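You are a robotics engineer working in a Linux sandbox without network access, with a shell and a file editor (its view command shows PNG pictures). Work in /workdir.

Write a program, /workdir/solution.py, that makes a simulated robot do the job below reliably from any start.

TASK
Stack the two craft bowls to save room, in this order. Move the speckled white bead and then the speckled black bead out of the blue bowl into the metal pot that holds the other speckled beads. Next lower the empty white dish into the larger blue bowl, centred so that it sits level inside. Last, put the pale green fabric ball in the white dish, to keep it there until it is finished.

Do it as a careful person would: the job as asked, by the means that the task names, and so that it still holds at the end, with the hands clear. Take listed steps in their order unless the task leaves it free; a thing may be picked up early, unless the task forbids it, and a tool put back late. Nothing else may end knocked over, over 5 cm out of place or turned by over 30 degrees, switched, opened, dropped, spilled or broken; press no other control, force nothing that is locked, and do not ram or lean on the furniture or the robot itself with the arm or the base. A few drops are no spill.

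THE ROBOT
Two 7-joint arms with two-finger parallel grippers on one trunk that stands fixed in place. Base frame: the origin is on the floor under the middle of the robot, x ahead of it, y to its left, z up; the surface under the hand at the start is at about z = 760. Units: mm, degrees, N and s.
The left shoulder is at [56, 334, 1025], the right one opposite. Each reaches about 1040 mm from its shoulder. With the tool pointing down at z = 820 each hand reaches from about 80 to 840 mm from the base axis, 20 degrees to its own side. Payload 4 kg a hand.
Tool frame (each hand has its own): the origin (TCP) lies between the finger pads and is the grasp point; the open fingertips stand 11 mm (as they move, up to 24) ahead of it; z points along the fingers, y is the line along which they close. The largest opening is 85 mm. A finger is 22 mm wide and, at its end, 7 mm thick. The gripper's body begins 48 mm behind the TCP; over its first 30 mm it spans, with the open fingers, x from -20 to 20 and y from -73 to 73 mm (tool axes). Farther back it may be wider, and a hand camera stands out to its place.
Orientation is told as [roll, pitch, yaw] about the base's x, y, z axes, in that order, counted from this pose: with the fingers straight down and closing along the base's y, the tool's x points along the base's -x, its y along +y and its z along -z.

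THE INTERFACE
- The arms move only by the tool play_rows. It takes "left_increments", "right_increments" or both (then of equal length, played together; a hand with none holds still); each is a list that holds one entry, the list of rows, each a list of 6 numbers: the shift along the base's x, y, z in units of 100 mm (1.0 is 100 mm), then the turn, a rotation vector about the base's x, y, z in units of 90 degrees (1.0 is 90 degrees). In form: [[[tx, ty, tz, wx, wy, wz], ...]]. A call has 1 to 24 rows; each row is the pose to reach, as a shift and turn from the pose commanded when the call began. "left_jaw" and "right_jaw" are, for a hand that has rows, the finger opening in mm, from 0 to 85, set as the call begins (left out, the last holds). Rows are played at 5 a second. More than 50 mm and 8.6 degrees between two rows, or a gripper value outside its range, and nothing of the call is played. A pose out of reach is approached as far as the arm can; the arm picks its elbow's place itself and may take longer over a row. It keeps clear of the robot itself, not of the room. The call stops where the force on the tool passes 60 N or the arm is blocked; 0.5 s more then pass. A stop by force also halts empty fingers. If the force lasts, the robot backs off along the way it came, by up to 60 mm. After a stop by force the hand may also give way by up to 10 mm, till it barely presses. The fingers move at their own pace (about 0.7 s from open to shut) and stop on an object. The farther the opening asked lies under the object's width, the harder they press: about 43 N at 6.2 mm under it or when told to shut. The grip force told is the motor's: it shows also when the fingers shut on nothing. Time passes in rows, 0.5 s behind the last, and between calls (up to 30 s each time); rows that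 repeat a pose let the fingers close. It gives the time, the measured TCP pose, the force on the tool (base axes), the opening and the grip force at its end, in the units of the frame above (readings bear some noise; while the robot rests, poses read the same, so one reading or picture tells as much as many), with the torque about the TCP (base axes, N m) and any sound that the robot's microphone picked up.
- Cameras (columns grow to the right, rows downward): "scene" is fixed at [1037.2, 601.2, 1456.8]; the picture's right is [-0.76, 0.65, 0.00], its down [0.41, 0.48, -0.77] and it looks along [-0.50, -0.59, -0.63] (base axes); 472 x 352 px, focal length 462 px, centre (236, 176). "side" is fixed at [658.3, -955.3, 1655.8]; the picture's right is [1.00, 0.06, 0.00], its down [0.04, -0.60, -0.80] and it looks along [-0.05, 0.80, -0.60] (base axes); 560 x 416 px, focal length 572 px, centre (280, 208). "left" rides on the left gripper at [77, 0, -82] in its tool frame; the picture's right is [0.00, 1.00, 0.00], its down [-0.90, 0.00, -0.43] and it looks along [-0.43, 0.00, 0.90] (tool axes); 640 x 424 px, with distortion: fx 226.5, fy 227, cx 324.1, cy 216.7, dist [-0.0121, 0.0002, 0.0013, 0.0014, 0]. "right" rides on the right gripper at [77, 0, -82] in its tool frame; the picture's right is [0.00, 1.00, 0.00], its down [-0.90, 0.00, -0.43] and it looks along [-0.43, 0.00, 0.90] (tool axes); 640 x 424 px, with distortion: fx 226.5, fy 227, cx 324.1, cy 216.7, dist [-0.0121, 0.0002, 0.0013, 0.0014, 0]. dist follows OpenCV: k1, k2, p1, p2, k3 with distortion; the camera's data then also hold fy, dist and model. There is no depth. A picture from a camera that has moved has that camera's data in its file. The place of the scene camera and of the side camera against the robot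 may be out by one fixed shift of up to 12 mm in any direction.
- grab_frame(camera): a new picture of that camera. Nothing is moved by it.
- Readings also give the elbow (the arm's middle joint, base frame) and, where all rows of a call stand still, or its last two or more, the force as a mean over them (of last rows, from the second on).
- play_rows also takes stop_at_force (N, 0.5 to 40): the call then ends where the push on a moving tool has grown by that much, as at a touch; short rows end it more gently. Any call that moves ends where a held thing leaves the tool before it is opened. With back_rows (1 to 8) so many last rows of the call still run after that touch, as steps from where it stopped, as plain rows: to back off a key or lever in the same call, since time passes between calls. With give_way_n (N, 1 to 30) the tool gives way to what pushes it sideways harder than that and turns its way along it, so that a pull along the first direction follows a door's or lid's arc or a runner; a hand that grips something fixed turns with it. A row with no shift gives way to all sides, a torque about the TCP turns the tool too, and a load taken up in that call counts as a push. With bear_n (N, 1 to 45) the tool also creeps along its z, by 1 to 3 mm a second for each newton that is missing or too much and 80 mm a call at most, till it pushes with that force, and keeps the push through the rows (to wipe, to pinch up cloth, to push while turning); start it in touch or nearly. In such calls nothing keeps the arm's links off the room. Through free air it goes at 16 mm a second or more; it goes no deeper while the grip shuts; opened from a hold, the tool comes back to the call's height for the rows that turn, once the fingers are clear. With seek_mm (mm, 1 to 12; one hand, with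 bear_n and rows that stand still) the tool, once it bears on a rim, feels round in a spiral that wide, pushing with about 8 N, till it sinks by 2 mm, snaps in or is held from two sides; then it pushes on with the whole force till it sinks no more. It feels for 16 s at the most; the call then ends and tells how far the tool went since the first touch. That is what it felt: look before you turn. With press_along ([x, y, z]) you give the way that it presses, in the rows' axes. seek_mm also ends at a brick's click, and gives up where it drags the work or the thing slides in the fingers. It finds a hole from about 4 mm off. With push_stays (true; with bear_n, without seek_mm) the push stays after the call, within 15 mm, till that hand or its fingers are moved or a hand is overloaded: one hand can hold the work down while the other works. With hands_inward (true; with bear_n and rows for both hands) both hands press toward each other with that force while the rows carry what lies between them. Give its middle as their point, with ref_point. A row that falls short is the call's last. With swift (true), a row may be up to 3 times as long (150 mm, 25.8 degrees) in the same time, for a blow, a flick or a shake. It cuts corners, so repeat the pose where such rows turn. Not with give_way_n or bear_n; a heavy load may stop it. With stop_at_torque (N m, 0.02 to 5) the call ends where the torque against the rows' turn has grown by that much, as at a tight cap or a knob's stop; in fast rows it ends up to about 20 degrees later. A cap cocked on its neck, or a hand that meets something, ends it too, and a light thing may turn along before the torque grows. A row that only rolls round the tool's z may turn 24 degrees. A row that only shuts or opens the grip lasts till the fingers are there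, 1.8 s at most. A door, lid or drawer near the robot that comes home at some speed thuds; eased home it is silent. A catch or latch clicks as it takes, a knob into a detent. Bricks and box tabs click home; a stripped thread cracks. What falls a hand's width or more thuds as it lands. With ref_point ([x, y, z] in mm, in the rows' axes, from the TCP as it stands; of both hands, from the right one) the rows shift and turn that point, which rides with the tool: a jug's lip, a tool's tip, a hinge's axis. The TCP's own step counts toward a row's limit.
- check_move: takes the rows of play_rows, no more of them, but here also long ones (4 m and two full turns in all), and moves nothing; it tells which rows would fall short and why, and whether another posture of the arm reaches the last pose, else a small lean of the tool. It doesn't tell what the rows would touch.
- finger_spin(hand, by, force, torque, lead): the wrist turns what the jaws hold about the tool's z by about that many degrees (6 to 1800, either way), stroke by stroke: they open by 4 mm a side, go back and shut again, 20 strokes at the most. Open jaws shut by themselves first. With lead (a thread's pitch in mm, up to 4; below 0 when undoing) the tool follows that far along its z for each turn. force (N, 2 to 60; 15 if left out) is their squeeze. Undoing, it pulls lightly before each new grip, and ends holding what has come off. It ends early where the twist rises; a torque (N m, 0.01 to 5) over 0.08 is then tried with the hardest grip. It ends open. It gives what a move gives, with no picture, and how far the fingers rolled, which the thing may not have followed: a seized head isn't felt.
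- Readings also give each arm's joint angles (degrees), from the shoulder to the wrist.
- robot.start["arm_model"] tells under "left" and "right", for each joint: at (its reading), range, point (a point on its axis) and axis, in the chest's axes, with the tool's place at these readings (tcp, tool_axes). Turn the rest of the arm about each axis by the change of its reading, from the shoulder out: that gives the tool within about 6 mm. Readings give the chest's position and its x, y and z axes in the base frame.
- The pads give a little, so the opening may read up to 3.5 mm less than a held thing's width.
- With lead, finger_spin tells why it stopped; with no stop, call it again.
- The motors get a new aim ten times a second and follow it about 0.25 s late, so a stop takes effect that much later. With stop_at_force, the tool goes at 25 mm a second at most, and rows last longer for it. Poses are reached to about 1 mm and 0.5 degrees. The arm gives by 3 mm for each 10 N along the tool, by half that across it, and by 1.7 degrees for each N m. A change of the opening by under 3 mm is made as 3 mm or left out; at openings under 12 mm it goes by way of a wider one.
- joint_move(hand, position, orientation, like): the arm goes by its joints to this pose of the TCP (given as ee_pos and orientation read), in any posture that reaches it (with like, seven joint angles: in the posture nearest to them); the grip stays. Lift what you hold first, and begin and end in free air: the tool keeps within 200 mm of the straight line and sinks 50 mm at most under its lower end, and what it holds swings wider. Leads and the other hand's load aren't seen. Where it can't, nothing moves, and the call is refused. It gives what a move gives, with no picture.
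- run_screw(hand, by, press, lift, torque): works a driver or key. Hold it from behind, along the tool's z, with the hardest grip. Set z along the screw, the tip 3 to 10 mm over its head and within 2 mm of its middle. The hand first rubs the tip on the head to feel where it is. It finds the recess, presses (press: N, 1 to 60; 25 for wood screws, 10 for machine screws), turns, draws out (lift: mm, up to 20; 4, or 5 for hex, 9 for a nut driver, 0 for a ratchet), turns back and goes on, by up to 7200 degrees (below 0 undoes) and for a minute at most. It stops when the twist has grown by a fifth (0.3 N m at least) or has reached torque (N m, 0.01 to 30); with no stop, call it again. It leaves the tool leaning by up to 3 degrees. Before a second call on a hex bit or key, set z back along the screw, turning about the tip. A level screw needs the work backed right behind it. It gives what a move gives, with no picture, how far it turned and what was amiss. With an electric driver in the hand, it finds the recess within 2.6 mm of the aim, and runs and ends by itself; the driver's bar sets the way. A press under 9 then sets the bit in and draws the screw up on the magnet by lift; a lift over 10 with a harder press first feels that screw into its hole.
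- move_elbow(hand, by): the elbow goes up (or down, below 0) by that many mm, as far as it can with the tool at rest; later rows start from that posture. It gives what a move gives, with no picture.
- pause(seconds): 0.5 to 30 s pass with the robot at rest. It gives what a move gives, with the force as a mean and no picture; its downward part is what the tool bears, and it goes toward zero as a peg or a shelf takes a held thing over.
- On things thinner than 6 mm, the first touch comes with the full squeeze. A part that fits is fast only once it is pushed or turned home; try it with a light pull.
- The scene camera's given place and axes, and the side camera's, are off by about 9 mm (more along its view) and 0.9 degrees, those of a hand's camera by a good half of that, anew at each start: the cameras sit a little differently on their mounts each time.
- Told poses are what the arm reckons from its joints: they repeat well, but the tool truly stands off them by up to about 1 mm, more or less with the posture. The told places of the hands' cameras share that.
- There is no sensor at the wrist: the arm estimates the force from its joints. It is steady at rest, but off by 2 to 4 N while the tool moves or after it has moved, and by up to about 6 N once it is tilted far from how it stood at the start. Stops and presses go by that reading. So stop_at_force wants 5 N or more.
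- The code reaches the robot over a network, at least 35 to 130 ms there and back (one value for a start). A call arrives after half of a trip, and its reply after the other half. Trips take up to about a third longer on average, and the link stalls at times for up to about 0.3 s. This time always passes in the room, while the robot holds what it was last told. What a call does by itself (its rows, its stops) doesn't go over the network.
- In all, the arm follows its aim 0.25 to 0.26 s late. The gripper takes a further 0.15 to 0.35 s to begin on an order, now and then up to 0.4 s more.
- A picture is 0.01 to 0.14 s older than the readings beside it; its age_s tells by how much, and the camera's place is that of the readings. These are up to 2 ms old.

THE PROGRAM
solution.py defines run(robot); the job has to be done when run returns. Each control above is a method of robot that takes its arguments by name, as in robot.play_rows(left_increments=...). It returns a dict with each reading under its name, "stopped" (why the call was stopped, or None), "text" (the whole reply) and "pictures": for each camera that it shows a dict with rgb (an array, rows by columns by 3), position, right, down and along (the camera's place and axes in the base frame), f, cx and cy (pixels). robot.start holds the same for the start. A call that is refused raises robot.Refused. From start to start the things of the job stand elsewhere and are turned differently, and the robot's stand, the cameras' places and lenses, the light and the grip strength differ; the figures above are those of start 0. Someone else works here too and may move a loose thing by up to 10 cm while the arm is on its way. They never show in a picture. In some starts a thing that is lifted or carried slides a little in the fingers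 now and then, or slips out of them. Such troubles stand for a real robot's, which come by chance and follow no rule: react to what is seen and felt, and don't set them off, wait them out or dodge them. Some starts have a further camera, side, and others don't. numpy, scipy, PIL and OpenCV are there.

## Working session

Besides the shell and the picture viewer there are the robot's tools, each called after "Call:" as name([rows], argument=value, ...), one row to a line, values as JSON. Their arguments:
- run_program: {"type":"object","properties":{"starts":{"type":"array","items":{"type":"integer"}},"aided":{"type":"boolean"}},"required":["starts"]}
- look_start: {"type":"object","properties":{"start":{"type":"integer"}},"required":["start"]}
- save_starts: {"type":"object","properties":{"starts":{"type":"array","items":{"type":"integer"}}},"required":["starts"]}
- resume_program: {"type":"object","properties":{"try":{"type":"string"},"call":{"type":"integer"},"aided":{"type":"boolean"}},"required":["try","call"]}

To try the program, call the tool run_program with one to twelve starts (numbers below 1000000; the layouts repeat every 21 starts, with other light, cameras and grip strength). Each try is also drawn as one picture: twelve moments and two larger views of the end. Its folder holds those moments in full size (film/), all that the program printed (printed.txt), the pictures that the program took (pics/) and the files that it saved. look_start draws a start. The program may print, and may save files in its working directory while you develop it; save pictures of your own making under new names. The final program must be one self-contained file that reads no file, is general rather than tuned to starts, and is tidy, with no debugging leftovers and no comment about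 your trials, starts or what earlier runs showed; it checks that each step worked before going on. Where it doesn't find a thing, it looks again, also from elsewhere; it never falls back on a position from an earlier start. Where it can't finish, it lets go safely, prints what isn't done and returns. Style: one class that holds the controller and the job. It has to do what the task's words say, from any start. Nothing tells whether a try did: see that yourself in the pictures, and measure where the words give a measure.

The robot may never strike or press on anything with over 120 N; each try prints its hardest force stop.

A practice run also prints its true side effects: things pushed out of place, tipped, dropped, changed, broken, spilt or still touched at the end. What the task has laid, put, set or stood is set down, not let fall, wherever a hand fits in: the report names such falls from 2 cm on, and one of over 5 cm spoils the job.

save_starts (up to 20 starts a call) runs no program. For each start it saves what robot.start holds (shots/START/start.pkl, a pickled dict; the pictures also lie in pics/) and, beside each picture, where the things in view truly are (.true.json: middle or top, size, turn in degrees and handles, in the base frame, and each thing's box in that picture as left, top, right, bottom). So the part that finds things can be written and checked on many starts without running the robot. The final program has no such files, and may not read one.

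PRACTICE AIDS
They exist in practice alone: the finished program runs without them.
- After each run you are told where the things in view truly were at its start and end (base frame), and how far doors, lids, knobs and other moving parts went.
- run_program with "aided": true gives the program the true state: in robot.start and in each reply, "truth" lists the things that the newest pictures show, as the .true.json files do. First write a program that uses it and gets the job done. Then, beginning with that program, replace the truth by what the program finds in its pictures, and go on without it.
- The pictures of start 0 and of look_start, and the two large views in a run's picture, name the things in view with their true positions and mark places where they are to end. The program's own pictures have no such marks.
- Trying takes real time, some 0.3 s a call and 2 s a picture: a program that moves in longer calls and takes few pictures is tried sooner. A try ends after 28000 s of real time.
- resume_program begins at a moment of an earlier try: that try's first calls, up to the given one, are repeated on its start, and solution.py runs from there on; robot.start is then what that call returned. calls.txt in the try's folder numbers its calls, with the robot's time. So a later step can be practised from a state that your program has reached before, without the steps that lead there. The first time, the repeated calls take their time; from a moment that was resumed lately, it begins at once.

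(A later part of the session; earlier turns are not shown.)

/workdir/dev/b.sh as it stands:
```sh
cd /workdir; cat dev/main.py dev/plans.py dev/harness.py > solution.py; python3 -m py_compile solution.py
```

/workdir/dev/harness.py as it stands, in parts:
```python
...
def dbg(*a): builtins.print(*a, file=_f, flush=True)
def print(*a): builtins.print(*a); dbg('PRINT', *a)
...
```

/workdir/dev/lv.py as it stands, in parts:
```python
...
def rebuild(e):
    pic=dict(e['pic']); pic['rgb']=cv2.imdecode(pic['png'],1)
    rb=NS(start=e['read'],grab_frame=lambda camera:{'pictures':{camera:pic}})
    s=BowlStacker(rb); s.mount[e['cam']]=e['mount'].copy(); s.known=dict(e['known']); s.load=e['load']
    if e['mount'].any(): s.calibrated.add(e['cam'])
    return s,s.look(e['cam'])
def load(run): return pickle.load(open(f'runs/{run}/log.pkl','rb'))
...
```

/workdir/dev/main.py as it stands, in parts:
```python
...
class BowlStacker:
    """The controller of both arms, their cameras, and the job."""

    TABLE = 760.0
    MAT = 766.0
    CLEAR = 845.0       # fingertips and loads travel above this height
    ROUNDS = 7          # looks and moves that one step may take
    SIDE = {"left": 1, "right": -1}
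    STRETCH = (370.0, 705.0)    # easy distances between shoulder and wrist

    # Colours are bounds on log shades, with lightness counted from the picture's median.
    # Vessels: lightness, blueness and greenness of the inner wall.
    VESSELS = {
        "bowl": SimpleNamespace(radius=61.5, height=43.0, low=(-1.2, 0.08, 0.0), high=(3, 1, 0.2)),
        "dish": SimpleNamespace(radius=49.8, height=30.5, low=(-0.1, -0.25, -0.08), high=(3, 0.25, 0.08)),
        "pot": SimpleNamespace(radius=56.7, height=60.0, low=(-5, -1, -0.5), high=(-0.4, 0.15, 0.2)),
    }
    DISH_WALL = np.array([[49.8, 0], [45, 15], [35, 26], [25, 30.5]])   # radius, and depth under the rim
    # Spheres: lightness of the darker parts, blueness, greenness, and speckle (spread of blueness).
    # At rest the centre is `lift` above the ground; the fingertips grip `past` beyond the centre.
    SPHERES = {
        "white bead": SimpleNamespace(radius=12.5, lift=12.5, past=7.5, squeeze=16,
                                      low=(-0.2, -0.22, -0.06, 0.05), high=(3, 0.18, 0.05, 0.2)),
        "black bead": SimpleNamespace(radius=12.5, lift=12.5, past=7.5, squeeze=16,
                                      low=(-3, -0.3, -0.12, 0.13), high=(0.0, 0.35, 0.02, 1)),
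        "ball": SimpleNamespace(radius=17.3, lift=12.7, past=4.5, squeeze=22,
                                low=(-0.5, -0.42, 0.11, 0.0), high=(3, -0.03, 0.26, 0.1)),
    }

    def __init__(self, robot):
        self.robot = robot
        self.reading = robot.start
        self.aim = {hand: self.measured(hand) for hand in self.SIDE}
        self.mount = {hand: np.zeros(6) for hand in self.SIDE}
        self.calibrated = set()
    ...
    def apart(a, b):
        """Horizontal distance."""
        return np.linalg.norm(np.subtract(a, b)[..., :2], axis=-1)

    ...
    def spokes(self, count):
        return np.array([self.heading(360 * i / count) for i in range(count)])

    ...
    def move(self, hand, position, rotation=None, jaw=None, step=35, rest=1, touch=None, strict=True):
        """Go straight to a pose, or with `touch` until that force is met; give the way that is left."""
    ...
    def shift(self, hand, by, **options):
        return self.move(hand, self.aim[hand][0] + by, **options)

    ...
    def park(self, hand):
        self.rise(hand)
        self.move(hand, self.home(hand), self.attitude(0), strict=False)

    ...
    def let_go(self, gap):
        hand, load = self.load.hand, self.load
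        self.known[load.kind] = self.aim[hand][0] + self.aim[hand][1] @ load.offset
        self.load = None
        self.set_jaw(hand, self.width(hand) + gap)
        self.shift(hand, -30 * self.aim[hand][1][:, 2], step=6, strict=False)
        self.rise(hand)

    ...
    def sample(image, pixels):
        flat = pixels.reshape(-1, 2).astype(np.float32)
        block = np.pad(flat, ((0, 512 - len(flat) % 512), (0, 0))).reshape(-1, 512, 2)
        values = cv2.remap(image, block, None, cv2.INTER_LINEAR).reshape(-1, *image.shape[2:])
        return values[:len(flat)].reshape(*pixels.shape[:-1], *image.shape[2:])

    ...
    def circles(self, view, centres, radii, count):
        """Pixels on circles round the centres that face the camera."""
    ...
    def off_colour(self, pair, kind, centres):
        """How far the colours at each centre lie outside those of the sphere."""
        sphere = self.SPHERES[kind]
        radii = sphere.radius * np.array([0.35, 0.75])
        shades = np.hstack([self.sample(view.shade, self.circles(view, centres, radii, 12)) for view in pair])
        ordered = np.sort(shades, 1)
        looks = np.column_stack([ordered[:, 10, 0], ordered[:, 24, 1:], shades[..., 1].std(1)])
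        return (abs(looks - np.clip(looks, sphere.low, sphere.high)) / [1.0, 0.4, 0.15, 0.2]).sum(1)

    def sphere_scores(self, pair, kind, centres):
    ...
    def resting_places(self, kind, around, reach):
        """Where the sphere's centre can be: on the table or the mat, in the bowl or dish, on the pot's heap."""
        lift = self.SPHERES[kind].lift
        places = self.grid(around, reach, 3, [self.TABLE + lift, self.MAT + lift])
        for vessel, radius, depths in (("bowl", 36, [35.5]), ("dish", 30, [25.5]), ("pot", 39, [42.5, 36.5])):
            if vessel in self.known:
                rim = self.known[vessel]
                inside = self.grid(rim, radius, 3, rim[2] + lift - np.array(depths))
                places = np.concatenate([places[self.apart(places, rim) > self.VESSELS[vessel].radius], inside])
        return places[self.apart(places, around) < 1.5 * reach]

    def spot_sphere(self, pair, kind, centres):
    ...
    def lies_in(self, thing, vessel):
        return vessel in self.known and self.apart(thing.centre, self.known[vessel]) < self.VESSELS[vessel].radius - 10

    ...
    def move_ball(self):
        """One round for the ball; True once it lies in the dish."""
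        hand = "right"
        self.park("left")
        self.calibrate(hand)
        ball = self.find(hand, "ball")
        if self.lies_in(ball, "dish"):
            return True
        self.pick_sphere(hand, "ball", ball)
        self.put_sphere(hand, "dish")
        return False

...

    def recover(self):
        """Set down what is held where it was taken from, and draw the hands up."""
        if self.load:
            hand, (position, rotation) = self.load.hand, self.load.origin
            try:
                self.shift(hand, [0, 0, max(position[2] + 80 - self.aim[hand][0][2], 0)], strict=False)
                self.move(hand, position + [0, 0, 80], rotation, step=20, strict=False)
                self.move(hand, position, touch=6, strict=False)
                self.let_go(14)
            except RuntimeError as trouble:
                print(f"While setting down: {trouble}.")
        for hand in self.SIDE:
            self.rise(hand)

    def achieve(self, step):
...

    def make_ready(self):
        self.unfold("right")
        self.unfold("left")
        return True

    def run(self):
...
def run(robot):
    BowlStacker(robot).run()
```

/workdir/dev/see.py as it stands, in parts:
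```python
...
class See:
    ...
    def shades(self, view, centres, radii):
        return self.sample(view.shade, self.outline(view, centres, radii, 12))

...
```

```bash
cd /workdir; cat dev/t17.py; echo ------; cat dev/t16.py; echo ------; cat dev/lv.py; echo -----; cat dev/harness.py; echo ----; cat dev/plans.py; ls runs
```

```text
import sys,glob,re,numpy as np; sys.path.insert(0,'dev')
from lv import *
np.set_printoptions(precision=3,suppress=True,linewidth=200)
ims=[];rows={'white':[],'black':[],'false':[]}
for run in sorted(glob.glob('runs/01[023456]_*')):
    L=load(run[5:]); cur=None
    for l in open(run+'/dbg.txt'):
        if l[0]=='#': cur=int(l[1:].split()[0])
        m=re.match(r' +sphere (white|black) bead \[([^\]]*)\] sc(\S+) .*err \[([^\]]*)\]',l)
        if not m: continue
        c=np.array(m[2].split(),float)[None]; err=np.linalg.norm(np.array(m[4].split(),float)[:2])
        s,a=rebuild(L[cur-1]); s,b=rebuild(L[cur])
        sh=np.hstack([s.sample(v.shade,s.circles(v,c,12.5*np.array([.35,.75]),12)) for v in (a,b)]); o=np.sort(sh,1)
        f=[float(m[3]),o[0,10,0],o[0,24,1],o[0,24,2],sh[0,:,1].std(),sh[0,:,2].std(),o[0,6,1],sh[0,:,0].std()]
        rows[m[1] if err<8 else 'false'].append(f)
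        if err<8 and m[1]=='white' and f[5]<0.04: print(run,cur,m[1],c,np.array(f)); u=s.project(b,c)[0]; ims.append(cv2.resize(cv2.getRectSubPix(b.picture['rgb'],(60,60),tuple(map(float,u)))[...,::-1],None,fx=3,fy=3))
montage(ims,7)
------
import sys,glob,numpy as np; sys.path.insert(0,'dev')
from lv import *
from multiprocessing import Pool
def best(s,pair,kind,c):
    for v in pair: c=c[s.visible(v,s.project(v,c))]
    c=c[s.off_colour(pair,kind,c)<0.15] if len(c) else c
    if not len(c): return 0
    return max(s.sphere_scores(pair,kind,s.grid(c[i],3,1,[c[i,2]])).max() for i in s.peaks(c,s.sphere_scores(pair,kind,c),12,3))
def one(run):
    L=load(run); r=[0]*6; i=0; nb=0
    while i<len(L)-1:
        e=L[i]
        if e['tag'] in('move_bead','move_bead/find','move_dish/find') and L[i+1]['tag']==e['tag'] and e['mount'].any():
            s,a=rebuild(e); s,b=rebuild(L[i+1]); P,R=s.measured('left'); place=P+R@[50,-28,135]
            tp=[t for t in e['truth'] if t['name']=='pot of finished beads']; tb=[t for t in e['truth'] if t['name']=='scrap bowl']
            if tp and s.apart(tp[0]['centre'],place)<200:
                pot=np.r_[tp[0]['centre'][:2],820.5]; per=np.concatenate([pot+s.spokes(120)*q+[0,0,12.5] for q in (57,60,63,66)])
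                for k,kind in enumerate(('white bead','black bead')):
                    r[k]=max(r[k],best(s,[a,b],kind,per))
                    if e['tag']=='move_bead/find': r[2+k]=max(r[2+k],best(s,[a,b],kind,s.grid(pot,39,3,[790.5,796.5])))
            if tb and e['tag']=='move_dish/find' and s.apart(tb[0]['centre'],place)<200 and nb<2:
                nb+=1
                for k,kind in enumerate(('white bead','black bead')): r[4+k]=max(r[4+k],best(s,[a,b],kind,s.grid(tb[0]['centre'],36,3,[780.5])))
            i+=1
        i+=1
    return r
runs=[r[5:] for r in sorted(glob.glob('runs/01[02345]_*'))]
R=np.array(Pool(4).map(one,runs)); np.set_printoptions(precision=2,suppress=True,linewidth=200)
for n,c in zip(('perch w','perch b','pot w','pot b','bowl w','bowl b'),R.T): print(n,np.sort(c)[::-1][:8],runs[c.argmax()])
------
# montage of logged views with the mask outline: lv.py RUN NCOLS idx...
import sys,pickle,cv2,numpy as np; sys.path.insert(0,'dev')
from main import BowlStacker
from types import SimpleNamespace as NS
def rebuild(e):
    pic=dict(e['pic']); pic['rgb']=cv2.imdecode(pic['png'],1)
    rb=NS(start=e['read'],grab_frame=lambda camera:{'pictures':{camera:pic}})
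    s=BowlStacker(rb); s.mount[e['cam']]=e['mount'].copy(); s.known=dict(e['known']); s.load=e['load']
    if e['mount'].any(): s.calibrated.add(e['cam'])
    return s,s.look(e['cam'])
def load(run): return pickle.load(open(f'runs/{run}/log.pkl','rb'))
def montage(ims,n):
    while len(ims)%n: ims.append(np.zeros_like(ims[0]))
    cv2.imwrite('dev/m1.png',np.vstack([np.hstack(ims[i:i+n]) for i in range(0,len(ims),n)]))
if __name__=='__main__':
    ims=[]
    for a in sys.argv[2:]:
        if 'start' in a: L=load(a); continue
        s,v=rebuild(L[int(a)]); im=v.picture['rgb'][:,:,::-1].copy()
        im[cv2.Canny((v.free*255).astype(np.uint8),50,100)>0]=(0,255,0)
        cv2.putText(im,f"{a} {L[int(a)]['tag'][-40:]}",(5,20),0,0.6,(0,255,255),1); ims.append(im)
    montage(ims,int(sys.argv[1]))
-----


# ---- development harness
import pickle, traceback, time, builtins
np.set_printoptions(precision=1, suppress=True, linewidth=200)
import os
_f = open('dbg.txt', 'w'); _f.write(os.getcwd()+' '+str(__file__ if '__file__' in globals() else '')+'\n')
def dbg(*a): builtins.print(*a, file=_f, flush=True)
def print(*a): builtins.print(*a); dbg('PRINT', *a)
NAMES = {'bowl': 'scrap bowl', 'dish': 'sorting dish', 'pot': 'pot of finished beads', 'ball': 'fabric ball'}
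class Dev(BowlStacker):
    def __init__(s, robot):
        super().__init__(robot); s.log = []; s.truth = robot.start.get('truth') or []; s.tk = {}
        grab = robot.grab_frame
        class R:
            Refused = robot.Refused; start = robot.start
            def __getattr__(_, n): return getattr(robot, n)
            def grab_frame(_, **k):
                r = grab(**k); s.truth = r.get('truth') or []; h = k['camera']
                pic = dict(r['pictures'][h]); pic['png'] = cv2.imencode('.png', pic.pop('rgb'))[1]
                s.log.append(dict(cam=h, pic=pic, truth=s.truth, read={k: v for k, v in s.reading.items() if k not in ('pictures', 'truth', 'text', 'arm_model')},
                                  mount=s.mount[h].copy(), known={k: v.copy() for k, v in s.known.items()}, load=pickle.loads(pickle.dumps(s.load)),
                                  tag='/'.join(f.name for f in traceback.extract_stack()[:-1] if f.name in vars(BowlStacker) and f.name not in ('run', 'achieve', 'look', 'look_at', 'search'))))
                dbg(f"#{len(s.log)-1} {s.reading['clock']:.1f} {s.log[-1]['tag']}")
                for t in s.truth:
                    if t['name'] in NAMES.values():
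                        v = (t['centre'], t['tilt'])
                        if s.tk.get(t['name']) != v: dbg('      T', t['name'], v)
                        s.tk[t['name']] = v
                return r
        s.robot = R()
    def err(s, kind, c):
        ts = [t for t in s.truth if t['name'] == NAMES.get(kind, 'finished fabric bead')]
        if not ts or c is None: return ''
        ps = [np.r_[t['centre'][:2], t['centre'][2] + (t['size'][2] / 2 if kind in s.VESSELS else 0)] for t in ts]
        return 'err', min((c - p for p in ps), key=np.linalg.norm)
    def move(s, hand, *a, **k):
        try: return super().move(hand, *a, **k)
        finally:
            r = s.reading; snd = [l for l in r['text'].split('\n') if 'sound' in l]
            if r['stopped'] or k.get('touch') or k.get('rest') == 3 or snd or s.load:
                dbg(f"   {r['clock']:.1f} mv {hand} {np.array(r[hand+'_ee_pos'])} to {np.array(a[0])} w{r[hand+'_width']} g{r[hand+'_grip_force']} F{r[hand+'_contact_force']} j{np.round(r[hand+'_joint angles']).astype(int)}", (r['stopped'] or '')[:90], *snd)
    def spot_vessel(s, view, kind, *a):
        r = super().spot_vessel(view, kind, *a)
        if r or traceback.extract_stack()[-2].name != 'note_vessels': dbg('   vessel', kind, *((r.centre, r.tilt, f'm{r.match:.2f} s{r.seen:.2f}', *s.err(kind, r.centre)) if r else ('NONE',))); return r
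    def fit_rim(s, views, kind, *a, **k):
        r = super().fit_rim(views, kind, *a, **k)
        if traceback.extract_stack()[-2].name != 'spot_vessel':
            dbg('   fit', kind, *((r.centre, r.tilt, f'm{r.match:.2f} s{r.seen:.2f}', *s.err(kind, r.centre)) if r else ('NONE',)), s.mount[views[0].hand] if k.get('mounts') else '')
        return r
    def holds_beads(s, view, pot):
        c = s.grid(pot, 40, 1.5, [777]); sc = s.roundness(view, c, 12.5); dbg('   beads', np.round(sc[s.peaks(c, sc, 20, 4)] * 100))
        return super().holds_beads(view, pot)
    def spot_sphere(s, pair, kind, *a):
        r = super().spot_sphere(pair, kind, *a)
        dbg('   sphere', kind, *((r.centre, f'sc{r.match:.2f} oc{s.off_colour(pair, kind, r.centre[None])[0]:.2f}', *s.err(kind, r.centre)) if r else ('NONE',))); return r
    def ring_scores(s, views, kind, c, *a):
        r = super().ring_scores(views, kind, c, *a)
        if traceback.extract_stack()[-2].name != 'spot_tilted_dish': dbg('   ring', kind, c[r.argmax()], f'm{r.max():.2f}', *s.err(kind, c[r.argmax()]))
        return r
    def spot_tilted_dish(s, *a):
        r = super().spot_tilted_dish(*a); dbg('   tilted', *((r.centre, r.tilt, f'm{r.match:.2f}') if r else ('NONE',))); return r
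    def reach_down(s, hand, p, R):
        dbg('   reach facing', round(np.degrees(np.arctan2(R[1, 0], R[0, 0]))), 'z', R[:, 2] * 100); return super().reach_down(hand, p, R)
    def drop(s, hand, opening):
        kind = s.load.kind; s.known[kind] = s.aim[hand][0] + s.aim[hand][1] @ s.load.offset; s.load = None
        s.set_jaw(hand, opening); s.set_jaw(hand, 0)
        raise RuntimeError(f'STAGED drop of the {kind} at {s.known[kind]}')
    def hover_dish(s, hand):
        if PLAN.get('dish'):
            d, ang = PLAN['dish'].pop(0); bowl = s.known['bowl']; v = s.aim[hand][0] + s.aim[hand][1] @ s.load.offset - bowl
            facing = s.best_pinch(hand, bowl, np.zeros(3), [s.load.way], s.obstacles(but='bowl'))[0]
            s.carry_dish(hand, np.r_[bowl[:2], s.CLEAR + 26] + d * s.heading(ang), facing, step=20, rest=2)
            dbg('DROP', d, ang); s.drop(hand, 30)
        if PLAN.get('bowlmoved'): s.known['bowl'] = s.known['bowl'] + np.r_[PLAN['bowlmoved'].pop(0), 0]
        return super().hover_dish(hand)
    def hover(s, hand, vessel):
        k = s.load.kind
        if PLAN.get(k):
            where, d = PLAN[k].pop(0); p = np.r_[s.known[where][:2] + d, s.CLEAR + 15]
            s.move(hand, *s.pose(hand, p, s.load.offset), step=25, rest=2); dbg('DROP', k, where, d); s.drop(hand, 50)
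        if PLAN.get(vessel + 'moved'): s.known[vessel] = s.known[vessel] + np.r_[PLAN[vessel + 'moved'].pop(0), 0]
        return super().hover(hand, vessel)
    def move_ball(s):
        return True if PLAN.get('noball') else super().move_ball()
PLAN = PLANS.get(int(os.getcwd().split('start')[-1]), {})
def run(robot, cls=None):
    s = (cls or Dev)(robot)
    try: s.run()
    finally: pickle.dump(s.log, open('log.pkl', 'wb'))
----


PLANS = {
 2303: {'white bead': [('bowl', (110, 70)), ('pot', (-80, -40)), ('bowl', (200, 0))], 'black bead': [('bowl', (55, 25)), ('pot', (-55, -10))], 'potmoved': [(60, 70)],
        'bowlmoved': [(-50, 60)], 'ball': [('bowl', (200, -150)), ('bowl', (110, -80)), ('bowl', (52, -30))], 'dishmoved': [(70, -60)]},
 2304: {'black bead': [('bowl', (130, 60)), ('dish', (10, 10)), ('bowl', (230, 60))], 'white bead': [('pot', (-62, -20)), ('bowl', (30, 10))], 'potmoved': [(-90, 20), (0, -95)],
        'bowlmoved': [(70, -60)], 'ball': [('bowl', (270, -260)), ('bowl', (70, -40)), ('bowl', (42, -20))], 'dishmoved': [(-30, 90)]},
 2305: {'white bead': [('dish', (-30, 10)), ('dish', (60, 0)), ('pot', (-45, -20))], 'black bead': [('pot', (-90, 0)), ('bowl', (70, 40)), ('pot', (-30, -25))],
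        'bowlmoved': [(90, 30)], 'ball': [('bowl', (330, -170)), ('bowl', (150, -110)), ('bowl', (60, -10))]},
}
003_start0
004_start0
005_start1
005_start14
005_start2
005_start5
006_start14
006_start2
007_start10
007_start12
007_start13
007_start18
007_start3
007_start4
007_start6
007_start7
007_start8
007_start9
008_start1
008_start12
008_start2
008_start3
008_start6
008_start7
009_start11
009_start3
010_start10
010_start11
010_start3
011_start100
011_start101
012_start100
012_start15
012_start16
012_start17
012_start19
012_start20
013_start22
013_start23
013_start24
013_start25
013_start36
014_start2101
014_start2102
014_start2103
014_start2104
014_start2105
014_start2106
014_start2107
014_start2108
015_start2200
015_start2201
015_start2202
015_start2203
016_start2303
016_start2304
016_start2305
```

```bash
cd /workdir; cat > dev/t18.py <<'EOF'
import sys,glob,re,numpy as np,pickle; sys.path.insert(0,'dev')
from lv import *
from multiprocessing import Pool
np.set_printoptions(precision=3,suppress=True,linewidth=200)
def one(run):
    out=[]
    L=load(run[5:]); cur=None
    for l in open(run+'/dbg.txt'):
        if l[0]=='#': cur=int(l[1:].split()[0])
        m=re.match(r' +sphere (white|black) bead \[([^\]]*)\] sc(\S+) .*err \[([^\]]*)\]',l)
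        if not m: continue
        c=np.array(m[2].split(),float)[None]; err=np.linalg.norm(np.array(m[4].split(),float)[:2])
        s,a=rebuild(L[cur-1]); s,b=rebuild(L[cur])
        sh=np.hstack([s.sample(v.shade,s.circles(v,c,12.5*np.array([.35,.75]),12)) for v in (a,b)])[0]
        out.append((run,cur,m[1],err,float(m[3]),sh,c[0]))
    return out
R=sum(Pool(4).map(one,sorted(glob.glob('runs/01[023456]_*'))),[])
pickle.dump(R,open('dev/beadfeat.pkl','wb'))
EOF
python dev/t18.py; cat > dev/t19.py <<'EOF'
import pickle,numpy as np
np.set_printoptions(precision=3,suppress=True,linewidth=200)
R=pickle.load(open('dev/beadfeat.pkl','rb'))
def f(sh):
    o=np.sort(sh,0); return [o[10,0],o[24,1],o[24,2],sh[:,1].std(),sh[:,2].std(),o[6,1],o[10,1]]
for name,sel in (('white',lambda r:r[2]=='white' and r[3]<8),('black',lambda r:r[2]=='black' and r[3]<8),('false',lambda r:r[3]>=8)):
    F=np.array([[r[4]]+f(r[5]) for r in R if sel(r)]); print(name,len(F))
    if len(F)>12: print(np.quantile(F,[0,.02,.1,.5,.9,.98,1],axis=0))
    else: print(F); print([(r[0],r[1],r[2],r[6]) for r in R if sel(r)])
EOF
python dev/t19.py
```

```text
white 109
[[ 0.71  -0.303 -0.135 -0.029  0.068  0.011 -0.349 -0.232]
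 [ 0.855 -0.268 -0.123 -0.017  0.071  0.019 -0.345 -0.215]
 [ 0.978 -0.169 -0.08  -0.011  0.083  0.036 -0.221 -0.139]
 [ 1.09   0.074 -0.018 -0.001  0.111  0.073 -0.118 -0.067]
 [ 1.13   0.206  0.062  0.026  0.159  0.096 -0.022  0.028]
 [ 1.148  0.293  0.108  0.033  0.188  0.107  0.045  0.08 ]
 [ 1.17   0.318  0.125  0.033  0.202  0.128  0.055  0.084]]
black 121
[[ 0.69  -1.388 -0.216 -0.072  0.152  0.048 -0.735 -0.512]
 [ 0.724 -1.325 -0.111 -0.065  0.184  0.049 -0.587 -0.43 ]
 [ 0.77  -1.199 -0.025 -0.061  0.219  0.052 -0.432 -0.29 ]
 [ 0.83  -0.95   0.103 -0.047  0.249  0.06  -0.259 -0.14 ]
 [ 0.9   -0.745  0.204 -0.032  0.287  0.09  -0.106  0.036]
 [ 0.94  -0.59   0.254 -0.02   0.334  0.143 -0.043  0.118]
 [ 0.98  -0.489  0.306 -0.015  0.451  0.189  0.013  0.185]]
false 10
[[0.89  0.563 0.121 0.006 0.086 0.006 0.024 0.04 ]
 [0.88  0.52  0.116 0.006 0.085 0.008 0.036 0.056]
 [0.79  0.329 0.141 0.005 0.082 0.012 0.048 0.062]
 [0.88  0.541 0.112 0.005 0.086 0.007 0.029 0.05 ]
 [0.89  0.55  0.111 0.005 0.085 0.007 0.033 0.053]
 [0.9   0.557 0.11  0.006 0.081 0.006 0.025 0.037]
 [0.9   0.557 0.119 0.006 0.082 0.007 0.024 0.038]
 [0.9   0.515 0.092 0.006 0.077 0.006 0.036 0.053]
 [0.91  0.451 0.107 0.006 0.088 0.007 0.024 0.047]
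 [0.91  0.564 0.106 0.007 0.083 0.005 0.017 0.037]]
[('runs/016_start2305', 25, 'white', array([496.6, -20.3, 780.4])), ('runs/016_start2305', 31, 'white', array([496.6, -20.3, 780.3])), ('runs/016_start2305', 35, 'white', array([498.6, -19.7, 780.6])), ('runs/016_start2305', 39, 'white', array([496.7, -20.5, 780.5])), ('runs/016_start2305', 43, 'white', array([496.6, -20.4, 780.4])), ('runs/016_start2305', 63, 'white', array([498.6, -18.7, 780.5])), ('runs/016_start2305', 69, 'white', array([497.7, -18.7, 780.6])), ('runs/016_start2305', 73, 'white', array([498.6, -18.4, 781. ])), ('runs/016_start2305', 77, 'white', array([497.7, -19.6, 780.5])), ('runs/016_start2305', 81, 'white', array([498.5, -18.6, 780.4]))]
```

```bash
cd /workdir; cp dev/main.py dev/main_v2.py; python - <<'EOF'
p='dev/main.py'; s=open(p).read()
def rep(a,b):
    global s
    assert s.count(a)==1,(s.count(a),a); s=s.replace(a,b)
rep('''    # Spheres: lightness of the darker parts, blueness, greenness, and speckle (spread of blueness).
''','''    # Spheres: lightness of the darker parts, blueness, greenness, speckle (spread of blueness), and
    # the speckle's tint, which a glint on the bowl lacks.
''')
rep("low=(-0.2, -0.22, -0.06, 0.05), high=(3, 0.18, 0.05, 0.2))","low=(-0.2, -0.22, -0.06, 0.05, 0.018), high=(0.4, 0.18, 0.05, 0.2, 1))")
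rep("low=(-3, -0.3, -0.12, 0.13), high=(0.0, 0.35, 0.02, 1))","low=(-3, -0.3, -0.12, 0.13, -1), high=(0.0, 0.35, 0.02, 1, 1))")
rep("low=(-0.5, -0.42, 0.11, 0.0), high=(3, -0.03, 0.26, 0.1))","low=(-0.5, -0.42, 0.11, 0.0, -1), high=(3, -0.03, 0.26, 0.1, 1))")
rep('''        looks = np.column_stack([ordered[:, 10, 0], ordered[:, 24, 1:], shades[..., 1].std(1)])
        return (abs(looks - np.clip(looks, sphere.low, sphere.high)) / [1.0, 0.4, 0.15, 0.2]).sum(1)
''','''        tint = shades[..., 2].std(1) - 0.3 * ordered[:, 6, 1]
        looks = np.column_stack([ordered[:, 10, 0], ordered[:, 24, 1:], shades[..., 1].std(1), tint])
        return (abs(looks - np.clip(looks, sphere.low, sphere.high)) / [1.0, 0.4, 0.15, 0.2, 0.08]).sum(1)
''')
rep('''        """Where the sphere's centre can be: on the table or the mat, in the bowl or dish, on the pot's heap."""
''','''        """Where the sphere's centre can be: on the table or the mat, in a vessel, or caught on the pot's bail."""
''')
rep('''        return places[self.apart(places, around) < 1.5 * reach]
''','''        if "pot" in self.known:
            bail = [self.known["pot"] + self.spokes(120) * radius + [0, 0, lift] for radius in (57, 60, 63, 66)]
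            places = np.concatenate([places, *bail])
        return places[self.apart(places, around) < 1.5 * reach]
''')
rep("ROUNDS = 7  ","ROUNDS = 9  ")
open(p,'w').write(s)
EOF
cat > dev/t20.py <<'EOF'
import pickle,numpy as np
R=pickle.load(open('dev/beadfeat.pkl','rb'))
for name,sel in (('white',lambda r:r[2]=='white' and r[3]<8),('false',lambda r:r[3]>=8)):
    t=np.sort([r[5][:,2].std()-0.3*np.sort(r[5][:,1])[6] for r in R if sel(r)]); print(name,np.round(t[:12],3))
EOF
python dev/t20.py; python dev/t16.py; awk 'length>120{print FILENAME": "FNR": "length}' dev/main.py
```

```text
white [0.02  0.039 0.04  0.045 0.045 0.05  0.052 0.058 0.06  0.061 0.064 0.064]
false [-0.004 -0.003 -0.003 -0.002 -0.001 -0.001 -0.001 -0.001 -0.     0.   ]
perch w [0.31 0.29 0.26 0.17 0.16 0.16 0.15 0.15] 013_start25
perch b [0.44 0.41 0.37 0.37 0.36 0.32 0.32 0.3 ] 013_start23
pot w [0.19 0.15 0.13 0.12 0.11 0.08 0.05 0.04] 012_start100
pot b [0.6  0.59 0.55 0.53 0.52 0.49 0.46 0.45] 013_start23
bowl w [0.44 0.43 0.42 0.42 0.4  0.39 0.38 0.38] 014_start2105
bowl b [0.35 0.29 0.29 0.28 0.28 0.27 0.27 0.24] 014_start2102
```

```bash
cd /workdir; python - <<'EOF'
p='dev/main.py'; s=open(p).read()
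def rep(a,b):
    global s
    assert s.count(a)==1,(s.count(a),a); s=s.replace(a,b)
i=s.index("    def recover(self):"); j=s.index("    def make_ready(self):")
s=s[:i]+'''    def put_back(self):
        """Set down what is held where it was taken from."""
        hand, (position, rotation) = self.load.hand, self.load.origin
        self.shift(hand, [0, 0, max(position[2] + 80 - self.aim[hand][0][2], 0)], strict=False)
        self.move(hand, position + [0, 0, 80], rotation, step=20, strict=False)
        self.move(hand, position, touch=6, strict=False)
        self.let_go(14)

    def attempt(self, action, *arguments):
        """Do something on the way out of a trouble, where a further trouble is only told."""
        try:
            action(*arguments)
        except (RuntimeError, self.robot.Refused) as trouble:
            print(f"While withdrawing: {trouble}.")

    def recover(self):
        if self.load:
            self.attempt(self.put_back)
        for hand in self.SIDE:
            self.attempt(self.rise, hand)

    def achieve(self, step):
        """Repeat the rounds of a step until one of them finds it done."""
        for _ in range(self.ROUNDS):
            try:
                if step():
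                    return True
            except (RuntimeError, ValueError, self.robot.Refused) as trouble:
                print(f"Trying again: {trouble}.")
                self.recover()
            except LookupError as trouble:
                print(f"Giving up: {trouble}.")
                self.recover()
                break
        return False

'''+s[j:]
rep('''        for hand in self.SIDE:
            self.park(hand)
''','''        for hand in self.SIDE:
            self.attempt(self.park, hand)
''')
rep('''        if self.lies_in(ball, "dish"):
            return True
''','''        if self.lies_in(ball, "dish"):
            if "bowl" in self.known and self.apart(self.known["dish"], self.known["bowl"]) > 10:
                raise LookupError("the dish that holds the ball is no longer seen in the bowl")
            return True
''')
open(p,'w').write(s)
EOF
python - <<'EOF'
import json,glob
import numpy as np
from collections import defaultdict
D=defaultdict(list)
for k in range(21):
    seen={}
    for f in glob.glob(f'/workdir/shots/{k}/pics/*.true.json')+glob.glob(f'/workdir/shots/{k}/*.true.json'):
        d=json.load(open(f)); d=d if isinstance(d,list) else d.get('things',d)
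        for t in d:
            c=t.get('centre') or t.get('top')
            if c: seen[(t['name'],tuple(np.round(c)))]=t
    for (n,c),t in seen.items(): D[n].append(list(c)+list(t['size']))
for n,v in D.items():
    v=np.array(v); print(n,len(v),v[:,:3].min(0),v[:,:3].max(0),v[0,3:])
EOF
```

```text
Traceback (most recent call last):
  File "<stdin>", line 12, in <module>
KeyError: 'size'
```

```bash
cd /workdir; python - <<'EOF'
import json,glob
import numpy as np
from collections import defaultdict
D=defaultdict(list)
for k in range(21):
    seen={}
    for f in glob.glob(f'/workdir/shots/{k}/pics/*.true.json')+glob.glob(f'/workdir/shots/{k}/*.true.json'):
        d=json.load(open(f)); d=d if isinstance(d,list) else d.get('things',d)
        for t in d:
            c=t.get('centre') or t.get('top')
            if c and 'size' in t: seen[(t['name'],tuple(np.round(c)))]=t
    for (n,c),t in seen.items(): D[n].append(list(c)+list(t['size']))
for n,v in D.items():
    v=np.array(v); print(n,len(v),v[:,:3].min(0),v[:,:3].max(0),v[0,3:])
EOF
```

```text
finished fabric bead 104 [519. -68. 777.] [833. 450. 780.] [26. 26. 25.]
pot of finished beads 21 [546. 154. 790.] [950. 422. 790.] [122. 148.  61.]
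sorting dish 21 [468. 106. 776.] [740. 441. 776.] [100.  98.  31.]
scrap bowl 21 [520. -50. 782.] [620.  50. 782.] [124. 121.  43.]
fabric ball 21 [ 805. -270.  781.] [ 905. -169.  781.] [34. 36. 30.]
leather thimble 1 [ 866. -275.  772.] [ 866. -275.  772.] [46. 25. 12.]
```

View /workdir/start0/pics/000_side.png

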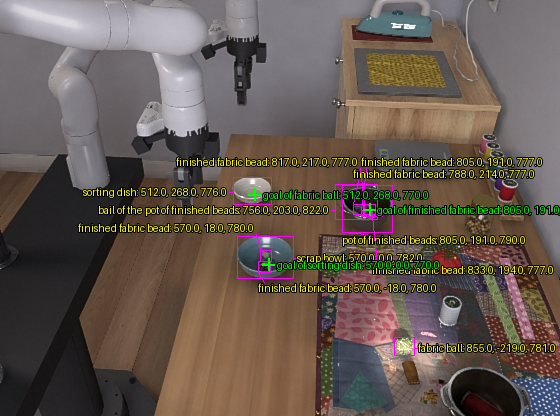

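```bash
cd /workdir; sh dev/b.sh; python -c "import ast;ast.parse(open('solution.py').read())"; awk 'length>120{print FNR": "length}' dev/main.py; cat dev/sum.py
```

```text
# margins of the looks in runs: sum.py PREFIX
import sys,glob,re,collections
for f in sorted(glob.glob(f'runs/{sys.argv[1]}*/dbg.txt')):
    tag=''; d=collections.defaultdict(list); pr=[]
    for l in open(f):
        if l[0]=='#': tag=l.split()[-1].split('/'); tag=tag[0][5:]+'/'+tag[-1]
        if l.startswith('PRINT'): pr.append(l[6:].strip().replace('Trying again: ',''))
        if 'under_hand' in tag and 'vessel' in l or 'look_past' in tag and (' fit' in l or 'ring' in l):
            m=re.findall(r' [ms](\d\.\d\d)',l); d[tag[:4]+':'+l.split()[0][:4]].append('/'.join(x.lstrip('0') for x in m) or 'NONE')
    print(f.split('/')[1],*[f"{k} {' '.join(v)} |" for k,v in d.items()],pr[:-1] if pr and 'is done' in pr[-1] else pr)
```

Call:
run_program(starts=[57,42,43,44,46,47], aided=true)

```text
start 57: the program ran to its end; ended at 269 s after 190 calls; force stops 0; side effects: none; picture: runs/017_start57/film.png
truly, at the start (base frame, mm): finished fabric bead middle [620.0, -32.0, 780.0], turned -90.0 degrees; pot of finished beads middle [781.0, 264.0, 790.0], turned 100.0 degrees; finished fabric bead middle [620.0, -68.0, 780.0], turned -90.0 degrees; sorting dish middle [542.0, 169.0, 776.0], turned -20.0 degrees; scrap bowl middle [620.0, -50.0, 782.0], turned -90.0 degrees; fabric ball middle [905.0, -269.0, 781.0], turned -90.0 degrees
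truly, at the end (base frame, mm): finished fabric bead middle [795.0, 264.0, 798.0], turned -13.0 degrees; pot of finished beads middle [781.0, 264.0, 790.0], turned 100.0 degrees; finished fabric bead middle [766.0, 263.0, 797.0], turned -171.0 degrees; sorting dish middle [621.0, -44.0, 783.0], turned -21.0 degrees; scrap bowl middle [620.0, -46.0, 782.0], turned -88.0 degrees; fabric ball middle [624.0, -49.0, 790.0], turned -53.0 degrees
truly, parts that move: bail of the pot of finished beads turns from 0 (shut) to 165 (open) degrees: -0 at the start, -0 to -0 on the way, -0 at the end; craft scale tare button slides from 0 (shut) to 2 (open) mm: -0 at the start, -0 to -0 on the way, -0 at the end; sewing box lid turns from 0 (shut) to 93 (open) degrees: -0 at the start, -0 to -0 on the way, -0 at the end; bail of the small aluminium pot turns from 0 (shut) to 165 (open) degrees: -0 at the start, -0 to -0 on the way, -0 at the end
The job is done.

start 42: the program ran to its end; ended at 257 s after 182 calls; force stops 0; side effects: none; picture: runs/017_start42/film.png
truly, at the start (base frame, mm): finished fabric bead middle [570.0, 18.0, 780.0], turned -90.0 degrees; pot of finished beads middle [805.0, 191.0, 790.0], turned 166.0 degrees; finished fabric bead middle [570.0, -18.0, 780.0], turned -90.0 degrees; sorting dish middle [512.0, 268.0, 776.0], turned -145.0 degrees; scrap bowl middle [570.0, 0.0, 782.0], turned -90.0 degrees; fabric ball middle [855.0, -220.0, 781.0], turned -90.0 degrees; bail of the pot of finished beads middle [756.0, 203.0, 822.0], turned to -0.0 degrees (shut 0.0, open 165.0); finished fabric bead middle [777.0, 188.0, 777.0], turned 66.0 degrees; finished fabric bead middle [788.0, 214.0, 777.0], turned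 66.0 degrees
truly, at the end (base frame, mm): finished fabric bead middle [820.0, 185.0, 796.0], turned -12.0 degrees; pot of finished beads middle [805.0, 191.0, 790.0], turned 166.0 degrees; finished fabric bead middle [790.0, 189.0, 797.0], turned -176.0 degrees; sorting dish middle [572.0, 5.0, 783.0], turned -140.0 degrees; scrap bowl middle [570.0, 5.0, 782.0], turned -87.0 degrees; fabric ball middle [579.0, 3.0, 790.0], turned -53.0 degrees
truly, parts that move: bail of the pot of finished beads turns from 0 (shut) to 165 (open) degrees: -0 at the start, -0 to -0 on the way, -0 at the end; craft scale tare button slides from 0 (shut) to 2 (open) mm: -0 at the start, -0 to -0 on the way, -0 at the end
The job is done.

start 43: the program ran to its end; ended at 259 s after 174 calls; force stops 0; side effects: none; picture: runs/017_start43/film.png
truly, at the start (base frame, mm): finished fabric bead middle [520.0, 68.0, 780.0], turned -90.0 degrees; pot of finished beads middle [676.0, 374.0, 790.0], turned -176.0 degrees; finished fabric bead middle [520.0, 32.0, 780.0], turned -90.0 degrees; sorting dish middle [483.0, 406.0, 776.0], turned 100.0 degrees; scrap bowl middle [520.0, 50.0, 782.0], turned -90.0 degrees; fabric ball middle [805.0, -170.0, 781.0], turned -90.0 degrees; bail of the pot of finished beads middle [626.0, 371.0, 822.0], turned to -0.0 degrees (shut 0.0, open 165.0); finished fabric bead middle [650.0, 363.0, 777.0], turned 84.0 degrees; finished fabric bead middle [653.0, 391.0, 777.0], turned 84.0 degrees; finished fabric bead middle [673.0, 346.0, 777.0], turned 84.0 degrees; finished fabric bead middle [676.0, 374.0, 777.0], turned 84.0 degrees; finished fabric bead middle [679.0, 402.0, 777.0], turned 84.0 degrees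; finished fabric bead middle [699.0, 357.0, 777.0], turned 84.0 degrees; finished fabric bead middle [702.0, 385.0, 777.0], turned 84.0 degrees
truly, at the end (base frame, mm): finished fabric bead middle [693.0, 372.0, 795.0], turned 4.0 degrees; pot of finished beads middle [676.0, 374.0, 790.0], turned -176.0 degrees; finished fabric bead middle [659.0, 376.0, 795.0], turned -156.0 degrees; sorting dish middle [517.0, 53.0, 783.0], turned 97.0 degrees; scrap bowl middle [518.0, 54.0, 782.0], turned -91.0 degrees; fabric ball middle [517.0, 54.0, 790.0], turned -12.0 degrees; bail of the pot of finished beads middle [626.0, 371.0, 822.0], turned to -0.0 degrees (shut 0.0, open 165.0); finished fabric bead middle [650.0, 362.0, 777.0], turned 83.0 degrees; finished fabric bead middle [653.0, 391.0, 777.0], turned 84.0 degrees; finished fabric bead middle [673.0, 346.0, 777.0], turned 84.0 degrees; finished fabric bead middle [676.0, 374.0, 777.0], turned 84.0 degrees; finished fabric bead middle [679.0, 402.0, 777.0], turned 84.0 degrees; finished fabric bead middle [699.0, 357.0, 777.0], turned 84.0 degrees; finished fabric bead middle [702.0, 386.0, 777.0], turned 84.0 degrees
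truly, parts that move: bail of the pot of finished beads turns from 0 (shut) to 165 (open) degrees: -0 at the start, -0 to -0 on the way, -0 at the end; craft scale tare button slides from 0 (shut) to 2 (open) mm: -0 at the start, -0 to -0 on the way, -0 at the end
The job is done.

start 44: the program ran to its end; ended at 275 s after 193 calls; force stops 0; side effects: none; picture: runs/017_start44/film.png
truly, at the start (base frame, mm): finished fabric bead middle [570.0, 18.0, 780.0], turned -90.0 degrees; pot of finished beads middle [898.0, 193.0, 790.0], turned 155.0 degrees; finished fabric bead middle [570.0, -18.0, 780.0], turned -90.0 degrees; sorting dish middle [553.0, 171.0, 776.0], turned 172.0 degrees; scrap bowl middle [570.0, 0.0, 782.0], turned -90.0 degrees; fabric ball middle [855.0, -220.0, 781.0], turned -90.0 degrees; bail of the pot of finished beads middle [852.0, 214.0, 822.0], turned to -0.0 degrees (shut 0.0, open 165.0)
truly, at the end (base frame, mm): finished fabric bead middle [912.0, 184.0, 795.0], turned 178.0 degrees; pot of finished beads middle [898.0, 193.0, 790.0], turned 155.0 degrees; finished fabric bead middle [884.0, 202.0, 796.0], turned -16.0 degrees; sorting dish middle [569.0, 1.0, 783.0], turned 178.0 degrees; scrap bowl middle [570.0, 0.0, 782.0], turned -91.0 degrees; fabric ball middle [570.0, 4.0, 790.0], turned -28.0 degrees
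truly, parts that move: bail of the pot of finished beads turns from 0 (shut) to 165 (open) degrees: -0 at the start, -0 to -0 on the way, -0 at the end; craft scale tare button slides from 0 (shut) to 2 (open) mm: -0 at the start, -0 to -0 on the way, -0 at the end
Trying again: the fingers missed the dish.
The job is done.

start 46: the program ran to its end; ended at 263 s after 182 calls; force stops 0; side effects: none; picture: runs/017_start46/film.png
truly, at the start (base frame, mm): finished fabric bead middle [570.0, -32.0, 780.0], turned -90.0 degrees; pot of finished beads middle [718.0, 348.0, 790.0], turned 167.0 degrees; finished fabric bead middle [570.0, -68.0, 780.0], turned -90.0 degrees; sorting dish middle [740.0, 151.0, 776.0], turned 2.0 degrees; scrap bowl middle [570.0, -50.0, 782.0], turned -90.0 degrees; fabric ball middle [855.0, -269.0, 781.0], turned -90.0 degrees; bail of the pot of finished beads middle [669.0, 360.0, 822.0], turned to -0.0 degrees (shut 0.0, open 165.0)
truly, at the end (base frame, mm): finished fabric bead middle [732.0, 350.0, 797.0], turned -6.0 degrees; pot of finished beads middle [718.0, 348.0, 790.0], turned 167.0 degrees; finished fabric bead middle [704.0, 341.0, 797.0], turned -164.0 degrees; sorting dish middle [571.0, -47.0, 783.0], turned -17.0 degrees; scrap bowl middle [570.0, -46.0, 782.0], turned -89.0 degrees; fabric ball middle [572.0, -46.0, 790.0], turned -28.0 degrees; bail of the pot of finished beads middle [669.0, 360.0, 822.0], turned to -0.0 degrees (shut 0.0, open 165.0); finished fabric bead middle [690.0, 345.0, 777.0], turned 67.0 degrees; finished fabric bead middle [701.0, 371.0, 777.0], turned 67.0 degrees; finished fabric bead middle [707.0, 322.0, 777.0], turned 67.0 degrees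; finished fabric bead middle [718.0, 348.0, 777.0], turned 65.0 degrees
truly, parts that move: bail of the pot of finished beads turns from 0 (shut) to 165 (open) degrees: -0 at the start, -0 to -0 on the way, -0 at the end; craft scale tare button slides from 0 (shut) to 2 (open) mm: -0 at the start, -0 to -0 on the way, -0 at the end; sewing box lid turns from 0 (shut) to 93 (open) degrees: -0 at the start, -0 to -0 on the way, -0 at the end; bail of the small aluminium pot turns from 0 (shut) to 165 (open) degrees: -0 at the start, -0 to -0 on the way, -0 at the end
The job is done.

start 47: the program ran to its end; ended at 300 s after 201 calls; force stops 0; side effects: none; picture: runs/017_start47/film.png
truly, at the start (base frame, mm): finished fabric bead middle [620.0, 18.0, 780.0], turned -90.0 degrees; pot of finished beads middle [889.0, 203.0, 790.0], turned 52.0 degrees; finished fabric bead middle [620.0, -18.0, 780.0], turned -90.0 degrees; sorting dish middle [600.0, 147.0, 776.0], turned 175.0 degrees; scrap bowl middle [620.0, 0.0, 782.0], turned -90.0 degrees; fabric ball middle [905.0, -219.0, 781.0], turned -90.0 degrees
truly, at the end (base frame, mm): finished fabric bead middle [905.0, 198.0, 795.0], turned 7.0 degrees; pot of finished beads middle [889.0, 203.0, 790.0], turned 52.0 degrees; finished fabric bead middle [874.0, 209.0, 795.0], turned -5.0 degrees; sorting dish middle [618.0, 6.0, 783.0], turned 175.0 degrees; scrap bowl middle [616.0, 5.0, 782.0], turned -91.0 degrees; fabric ball middle [621.0, 4.0, 790.0], turned -53.0 degrees
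truly, parts that move: bail of the pot of finished beads turns from 0 (shut) to 165 (open) degrees: -0 at the start, -0 to -0 on the way, -0 at the end; craft scale tare button slides from 0 (shut) to 2 (open) mm: -0 at the start, -0 to -0 on the way, -0 at the end; sewing box lid turns from 0 (shut) to 93 (open) degrees: -0 at the start, -0 to -0 on the way, -0 at the end
Trying again: the fingers missed the dish.
The job is done.
```

```bash
cd /workdir; for r in 44 47; do echo == $r; n=$(grep -n "missed the dish" runs/017_start$r/dbg.txt | head -1 | cut -d: -f1); sed -n "$((n-16)),$((n+12))p" runs/017_start$r/dbg.txt | cut -c1-210; done; python dev/sum.py 017
```

```text
== 44
#34 134.0 move_bead
#35 135.5 move_bead
   vessel pot [898.2 193.4 820.4] [0. 0. 0.] m1.00 s1.00 err [ 0.2  0.4 -0.1]
   sphere black bead [885.2 202.4 796.4] sc0.82 oc0.00 err [1.2 0.4 0.4]
#36 140.7 move_dish/find
#37 142.2 move_dish/find
   vessel bowl [570.1   0.1 803.7] [0. 0. 0.] m0.93 s1.00 err [0.1 0.1 0.2]
#38 144.6 move_dish/find
#39 146.0 move_dish/find
   vessel dish [553.4 171.1 789.9] [0.1 1.9 0. ] m0.90 s1.00 err [ 0.4  0.1 -1.6]
#40 148.9 move_dish/pick_dish
   ring dish [553.4 171.1 791.9] m0.94 err [0.4 0.1 0.4]
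   reach facing 20 z [  9.8 -35.  -93.1]
   153.3 mv left [534.9 220.6 803. ] to [535.7 220.9 802.5] w17.9 g0.0 F[0.7, -0.3, 2.0] j[ -6  40  -9 106 -28  32   3] 
   155.1 mv left [534.9 220.6 803. ] to [535.7 220.9 802.5] w0.0 g29.1 F[0.7, -0.2, 2.0] j[ -6  40  -9 106 -28  32   3] 
   156.8 mv left [534.8 220.6 803. ] to [535.7 220.9 802.5] w17.9 g0.0 F[0.4, -0.3, 2.1] j[ -6  40  -9 106 -28  32   3] 
PRINT Trying again: the fingers missed the dish.
#41 161.2 move_dish/find
      T sorting dish ([565.0, 122.0, 776.0], 0)
#42 162.6 move_dish/find
   vessel bowl [570.2   0.1 803.7] [0. 0. 0.] m0.91 s1.00 err [0.2 0.1 0.2]
#43 164.9 move_dish/find
#44 166.4 move_dish/find
   vessel dish [565.4 120.8 790.4] [3.2 1.  0. ] m0.88 s1.00 err [ 0.4 -1.2 -1.1]
#45 168.6 move_dish/find
#46 170.1 move_dish/find
   vessel dish [565.6 121.7 789.6] [1.6 2.1 0. ] m0.84 s1.00 err [ 0.6 -0.3 -1.9]
#47 173.1 move_dish/pick_dish
   ring dish [565.6 121.7 791.6] m0.94 err [ 0.6 -0.3  0.1]
== 47
#34 138.5 move_bead
#35 140.2 move_bead
   vessel pot [889.5 201.8 819.6] [0. 0. 0.] m1.00 s1.00 err [ 0.5 -1.2 -0.9]
   sphere black bead [874.5 206.8 795.6] sc0.84 oc0.00 err [ 0.5 -2.2  0.6]
#36 145.2 move_dish/find
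#37 146.9 move_dish/find
   vessel bowl [620.6  -1.3 804. ] [0. 0. 0.] m0.92 s1.00 err [ 0.6 -1.3  0.5]
#38 149.1 move_dish/find
#39 150.8 move_dish/find
   vessel dish [600.5 145.7 790.5] [0.4 1.1 0. ] m0.94 s1.00 err [ 0.5 -1.3 -1. ]
#40 153.7 move_dish/pick_dish
   ring dish [600.5 145.7 792.5] m0.95 err [ 0.5 -1.3  1. ]
   reach facing 20 z [ 11.  -34.6 -93.2]
   158.4 mv left [582.6 196.2 802.3] to [582.6 195.4 803.2] w18.0 g0.0 F[-1.5, 0.9, 2.9] j[  1  43  -3  97 -30  36   1] 
   160.2 mv left [582.5 196.2 802.3] to [582.6 195.4 803.2] w0.0 g31.6 F[-1.7, 0.8, 2.8] j[  1  43  -3  97 -30  36   1] 
   162.3 mv left [582.6 196.2 802.3] to [582.6 195.4 803.2] w18.0 g0.0 F[-1.7, 0.8, 2.8] j[  1  43  -3  97 -30  36   1] 
PRINT Trying again: the fingers missed the dish.
#41 166.5 move_dish/find
      T sorting dish ([602.0, 208.0, 776.0], 0)
#42 168.2 move_dish/find
   vessel bowl [620.6  -1.  803.8] [0. 0. 0.] m0.93 s1.00 err [ 0.6 -1.   0.3]
#43 170.6 move_dish/find
#44 172.2 move_dish/find
   vessel dish [602.5 207.1 791.1] [0.  0.5 0. ] m1.00 s1.00 err [ 0.5 -0.9 -0.4]
#45 174.2 move_dish/find
#46 175.8 move_dish/find
   vessel dish [602.5 207.  790.7] [-0.6  1.   0. ] m0.91 s1.00 err [ 0.5 -1.  -0.8]
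#47 178.7 move_dish/pick_dish
   ring dish [603.5 207.  792.7] m0.93 err [ 1.5 -1.   1.2]
017_start42 dish:ring .65 .51 .71 .57 | dish:fit 1.00/.50 | []
017_start43 dish:ring .61 .62 .83 .54 | dish:fit .97/.51 | []
017_start44 dish:ring .80 .67 .83 .58 | dish:fit .77/.51 | ['the fingers missed the dish.']
017_start46 dish:ring .80 .62 .86 .56 | dish:fit .74/.48 | []
017_start47 dish:ring .78 .71 .85 .53 | dish:fit .74/.52 | ['the fingers missed the dish.']
017_start57 dish:ring .72 .63 .78 .51 | dish:fit .88/.49 | []
```

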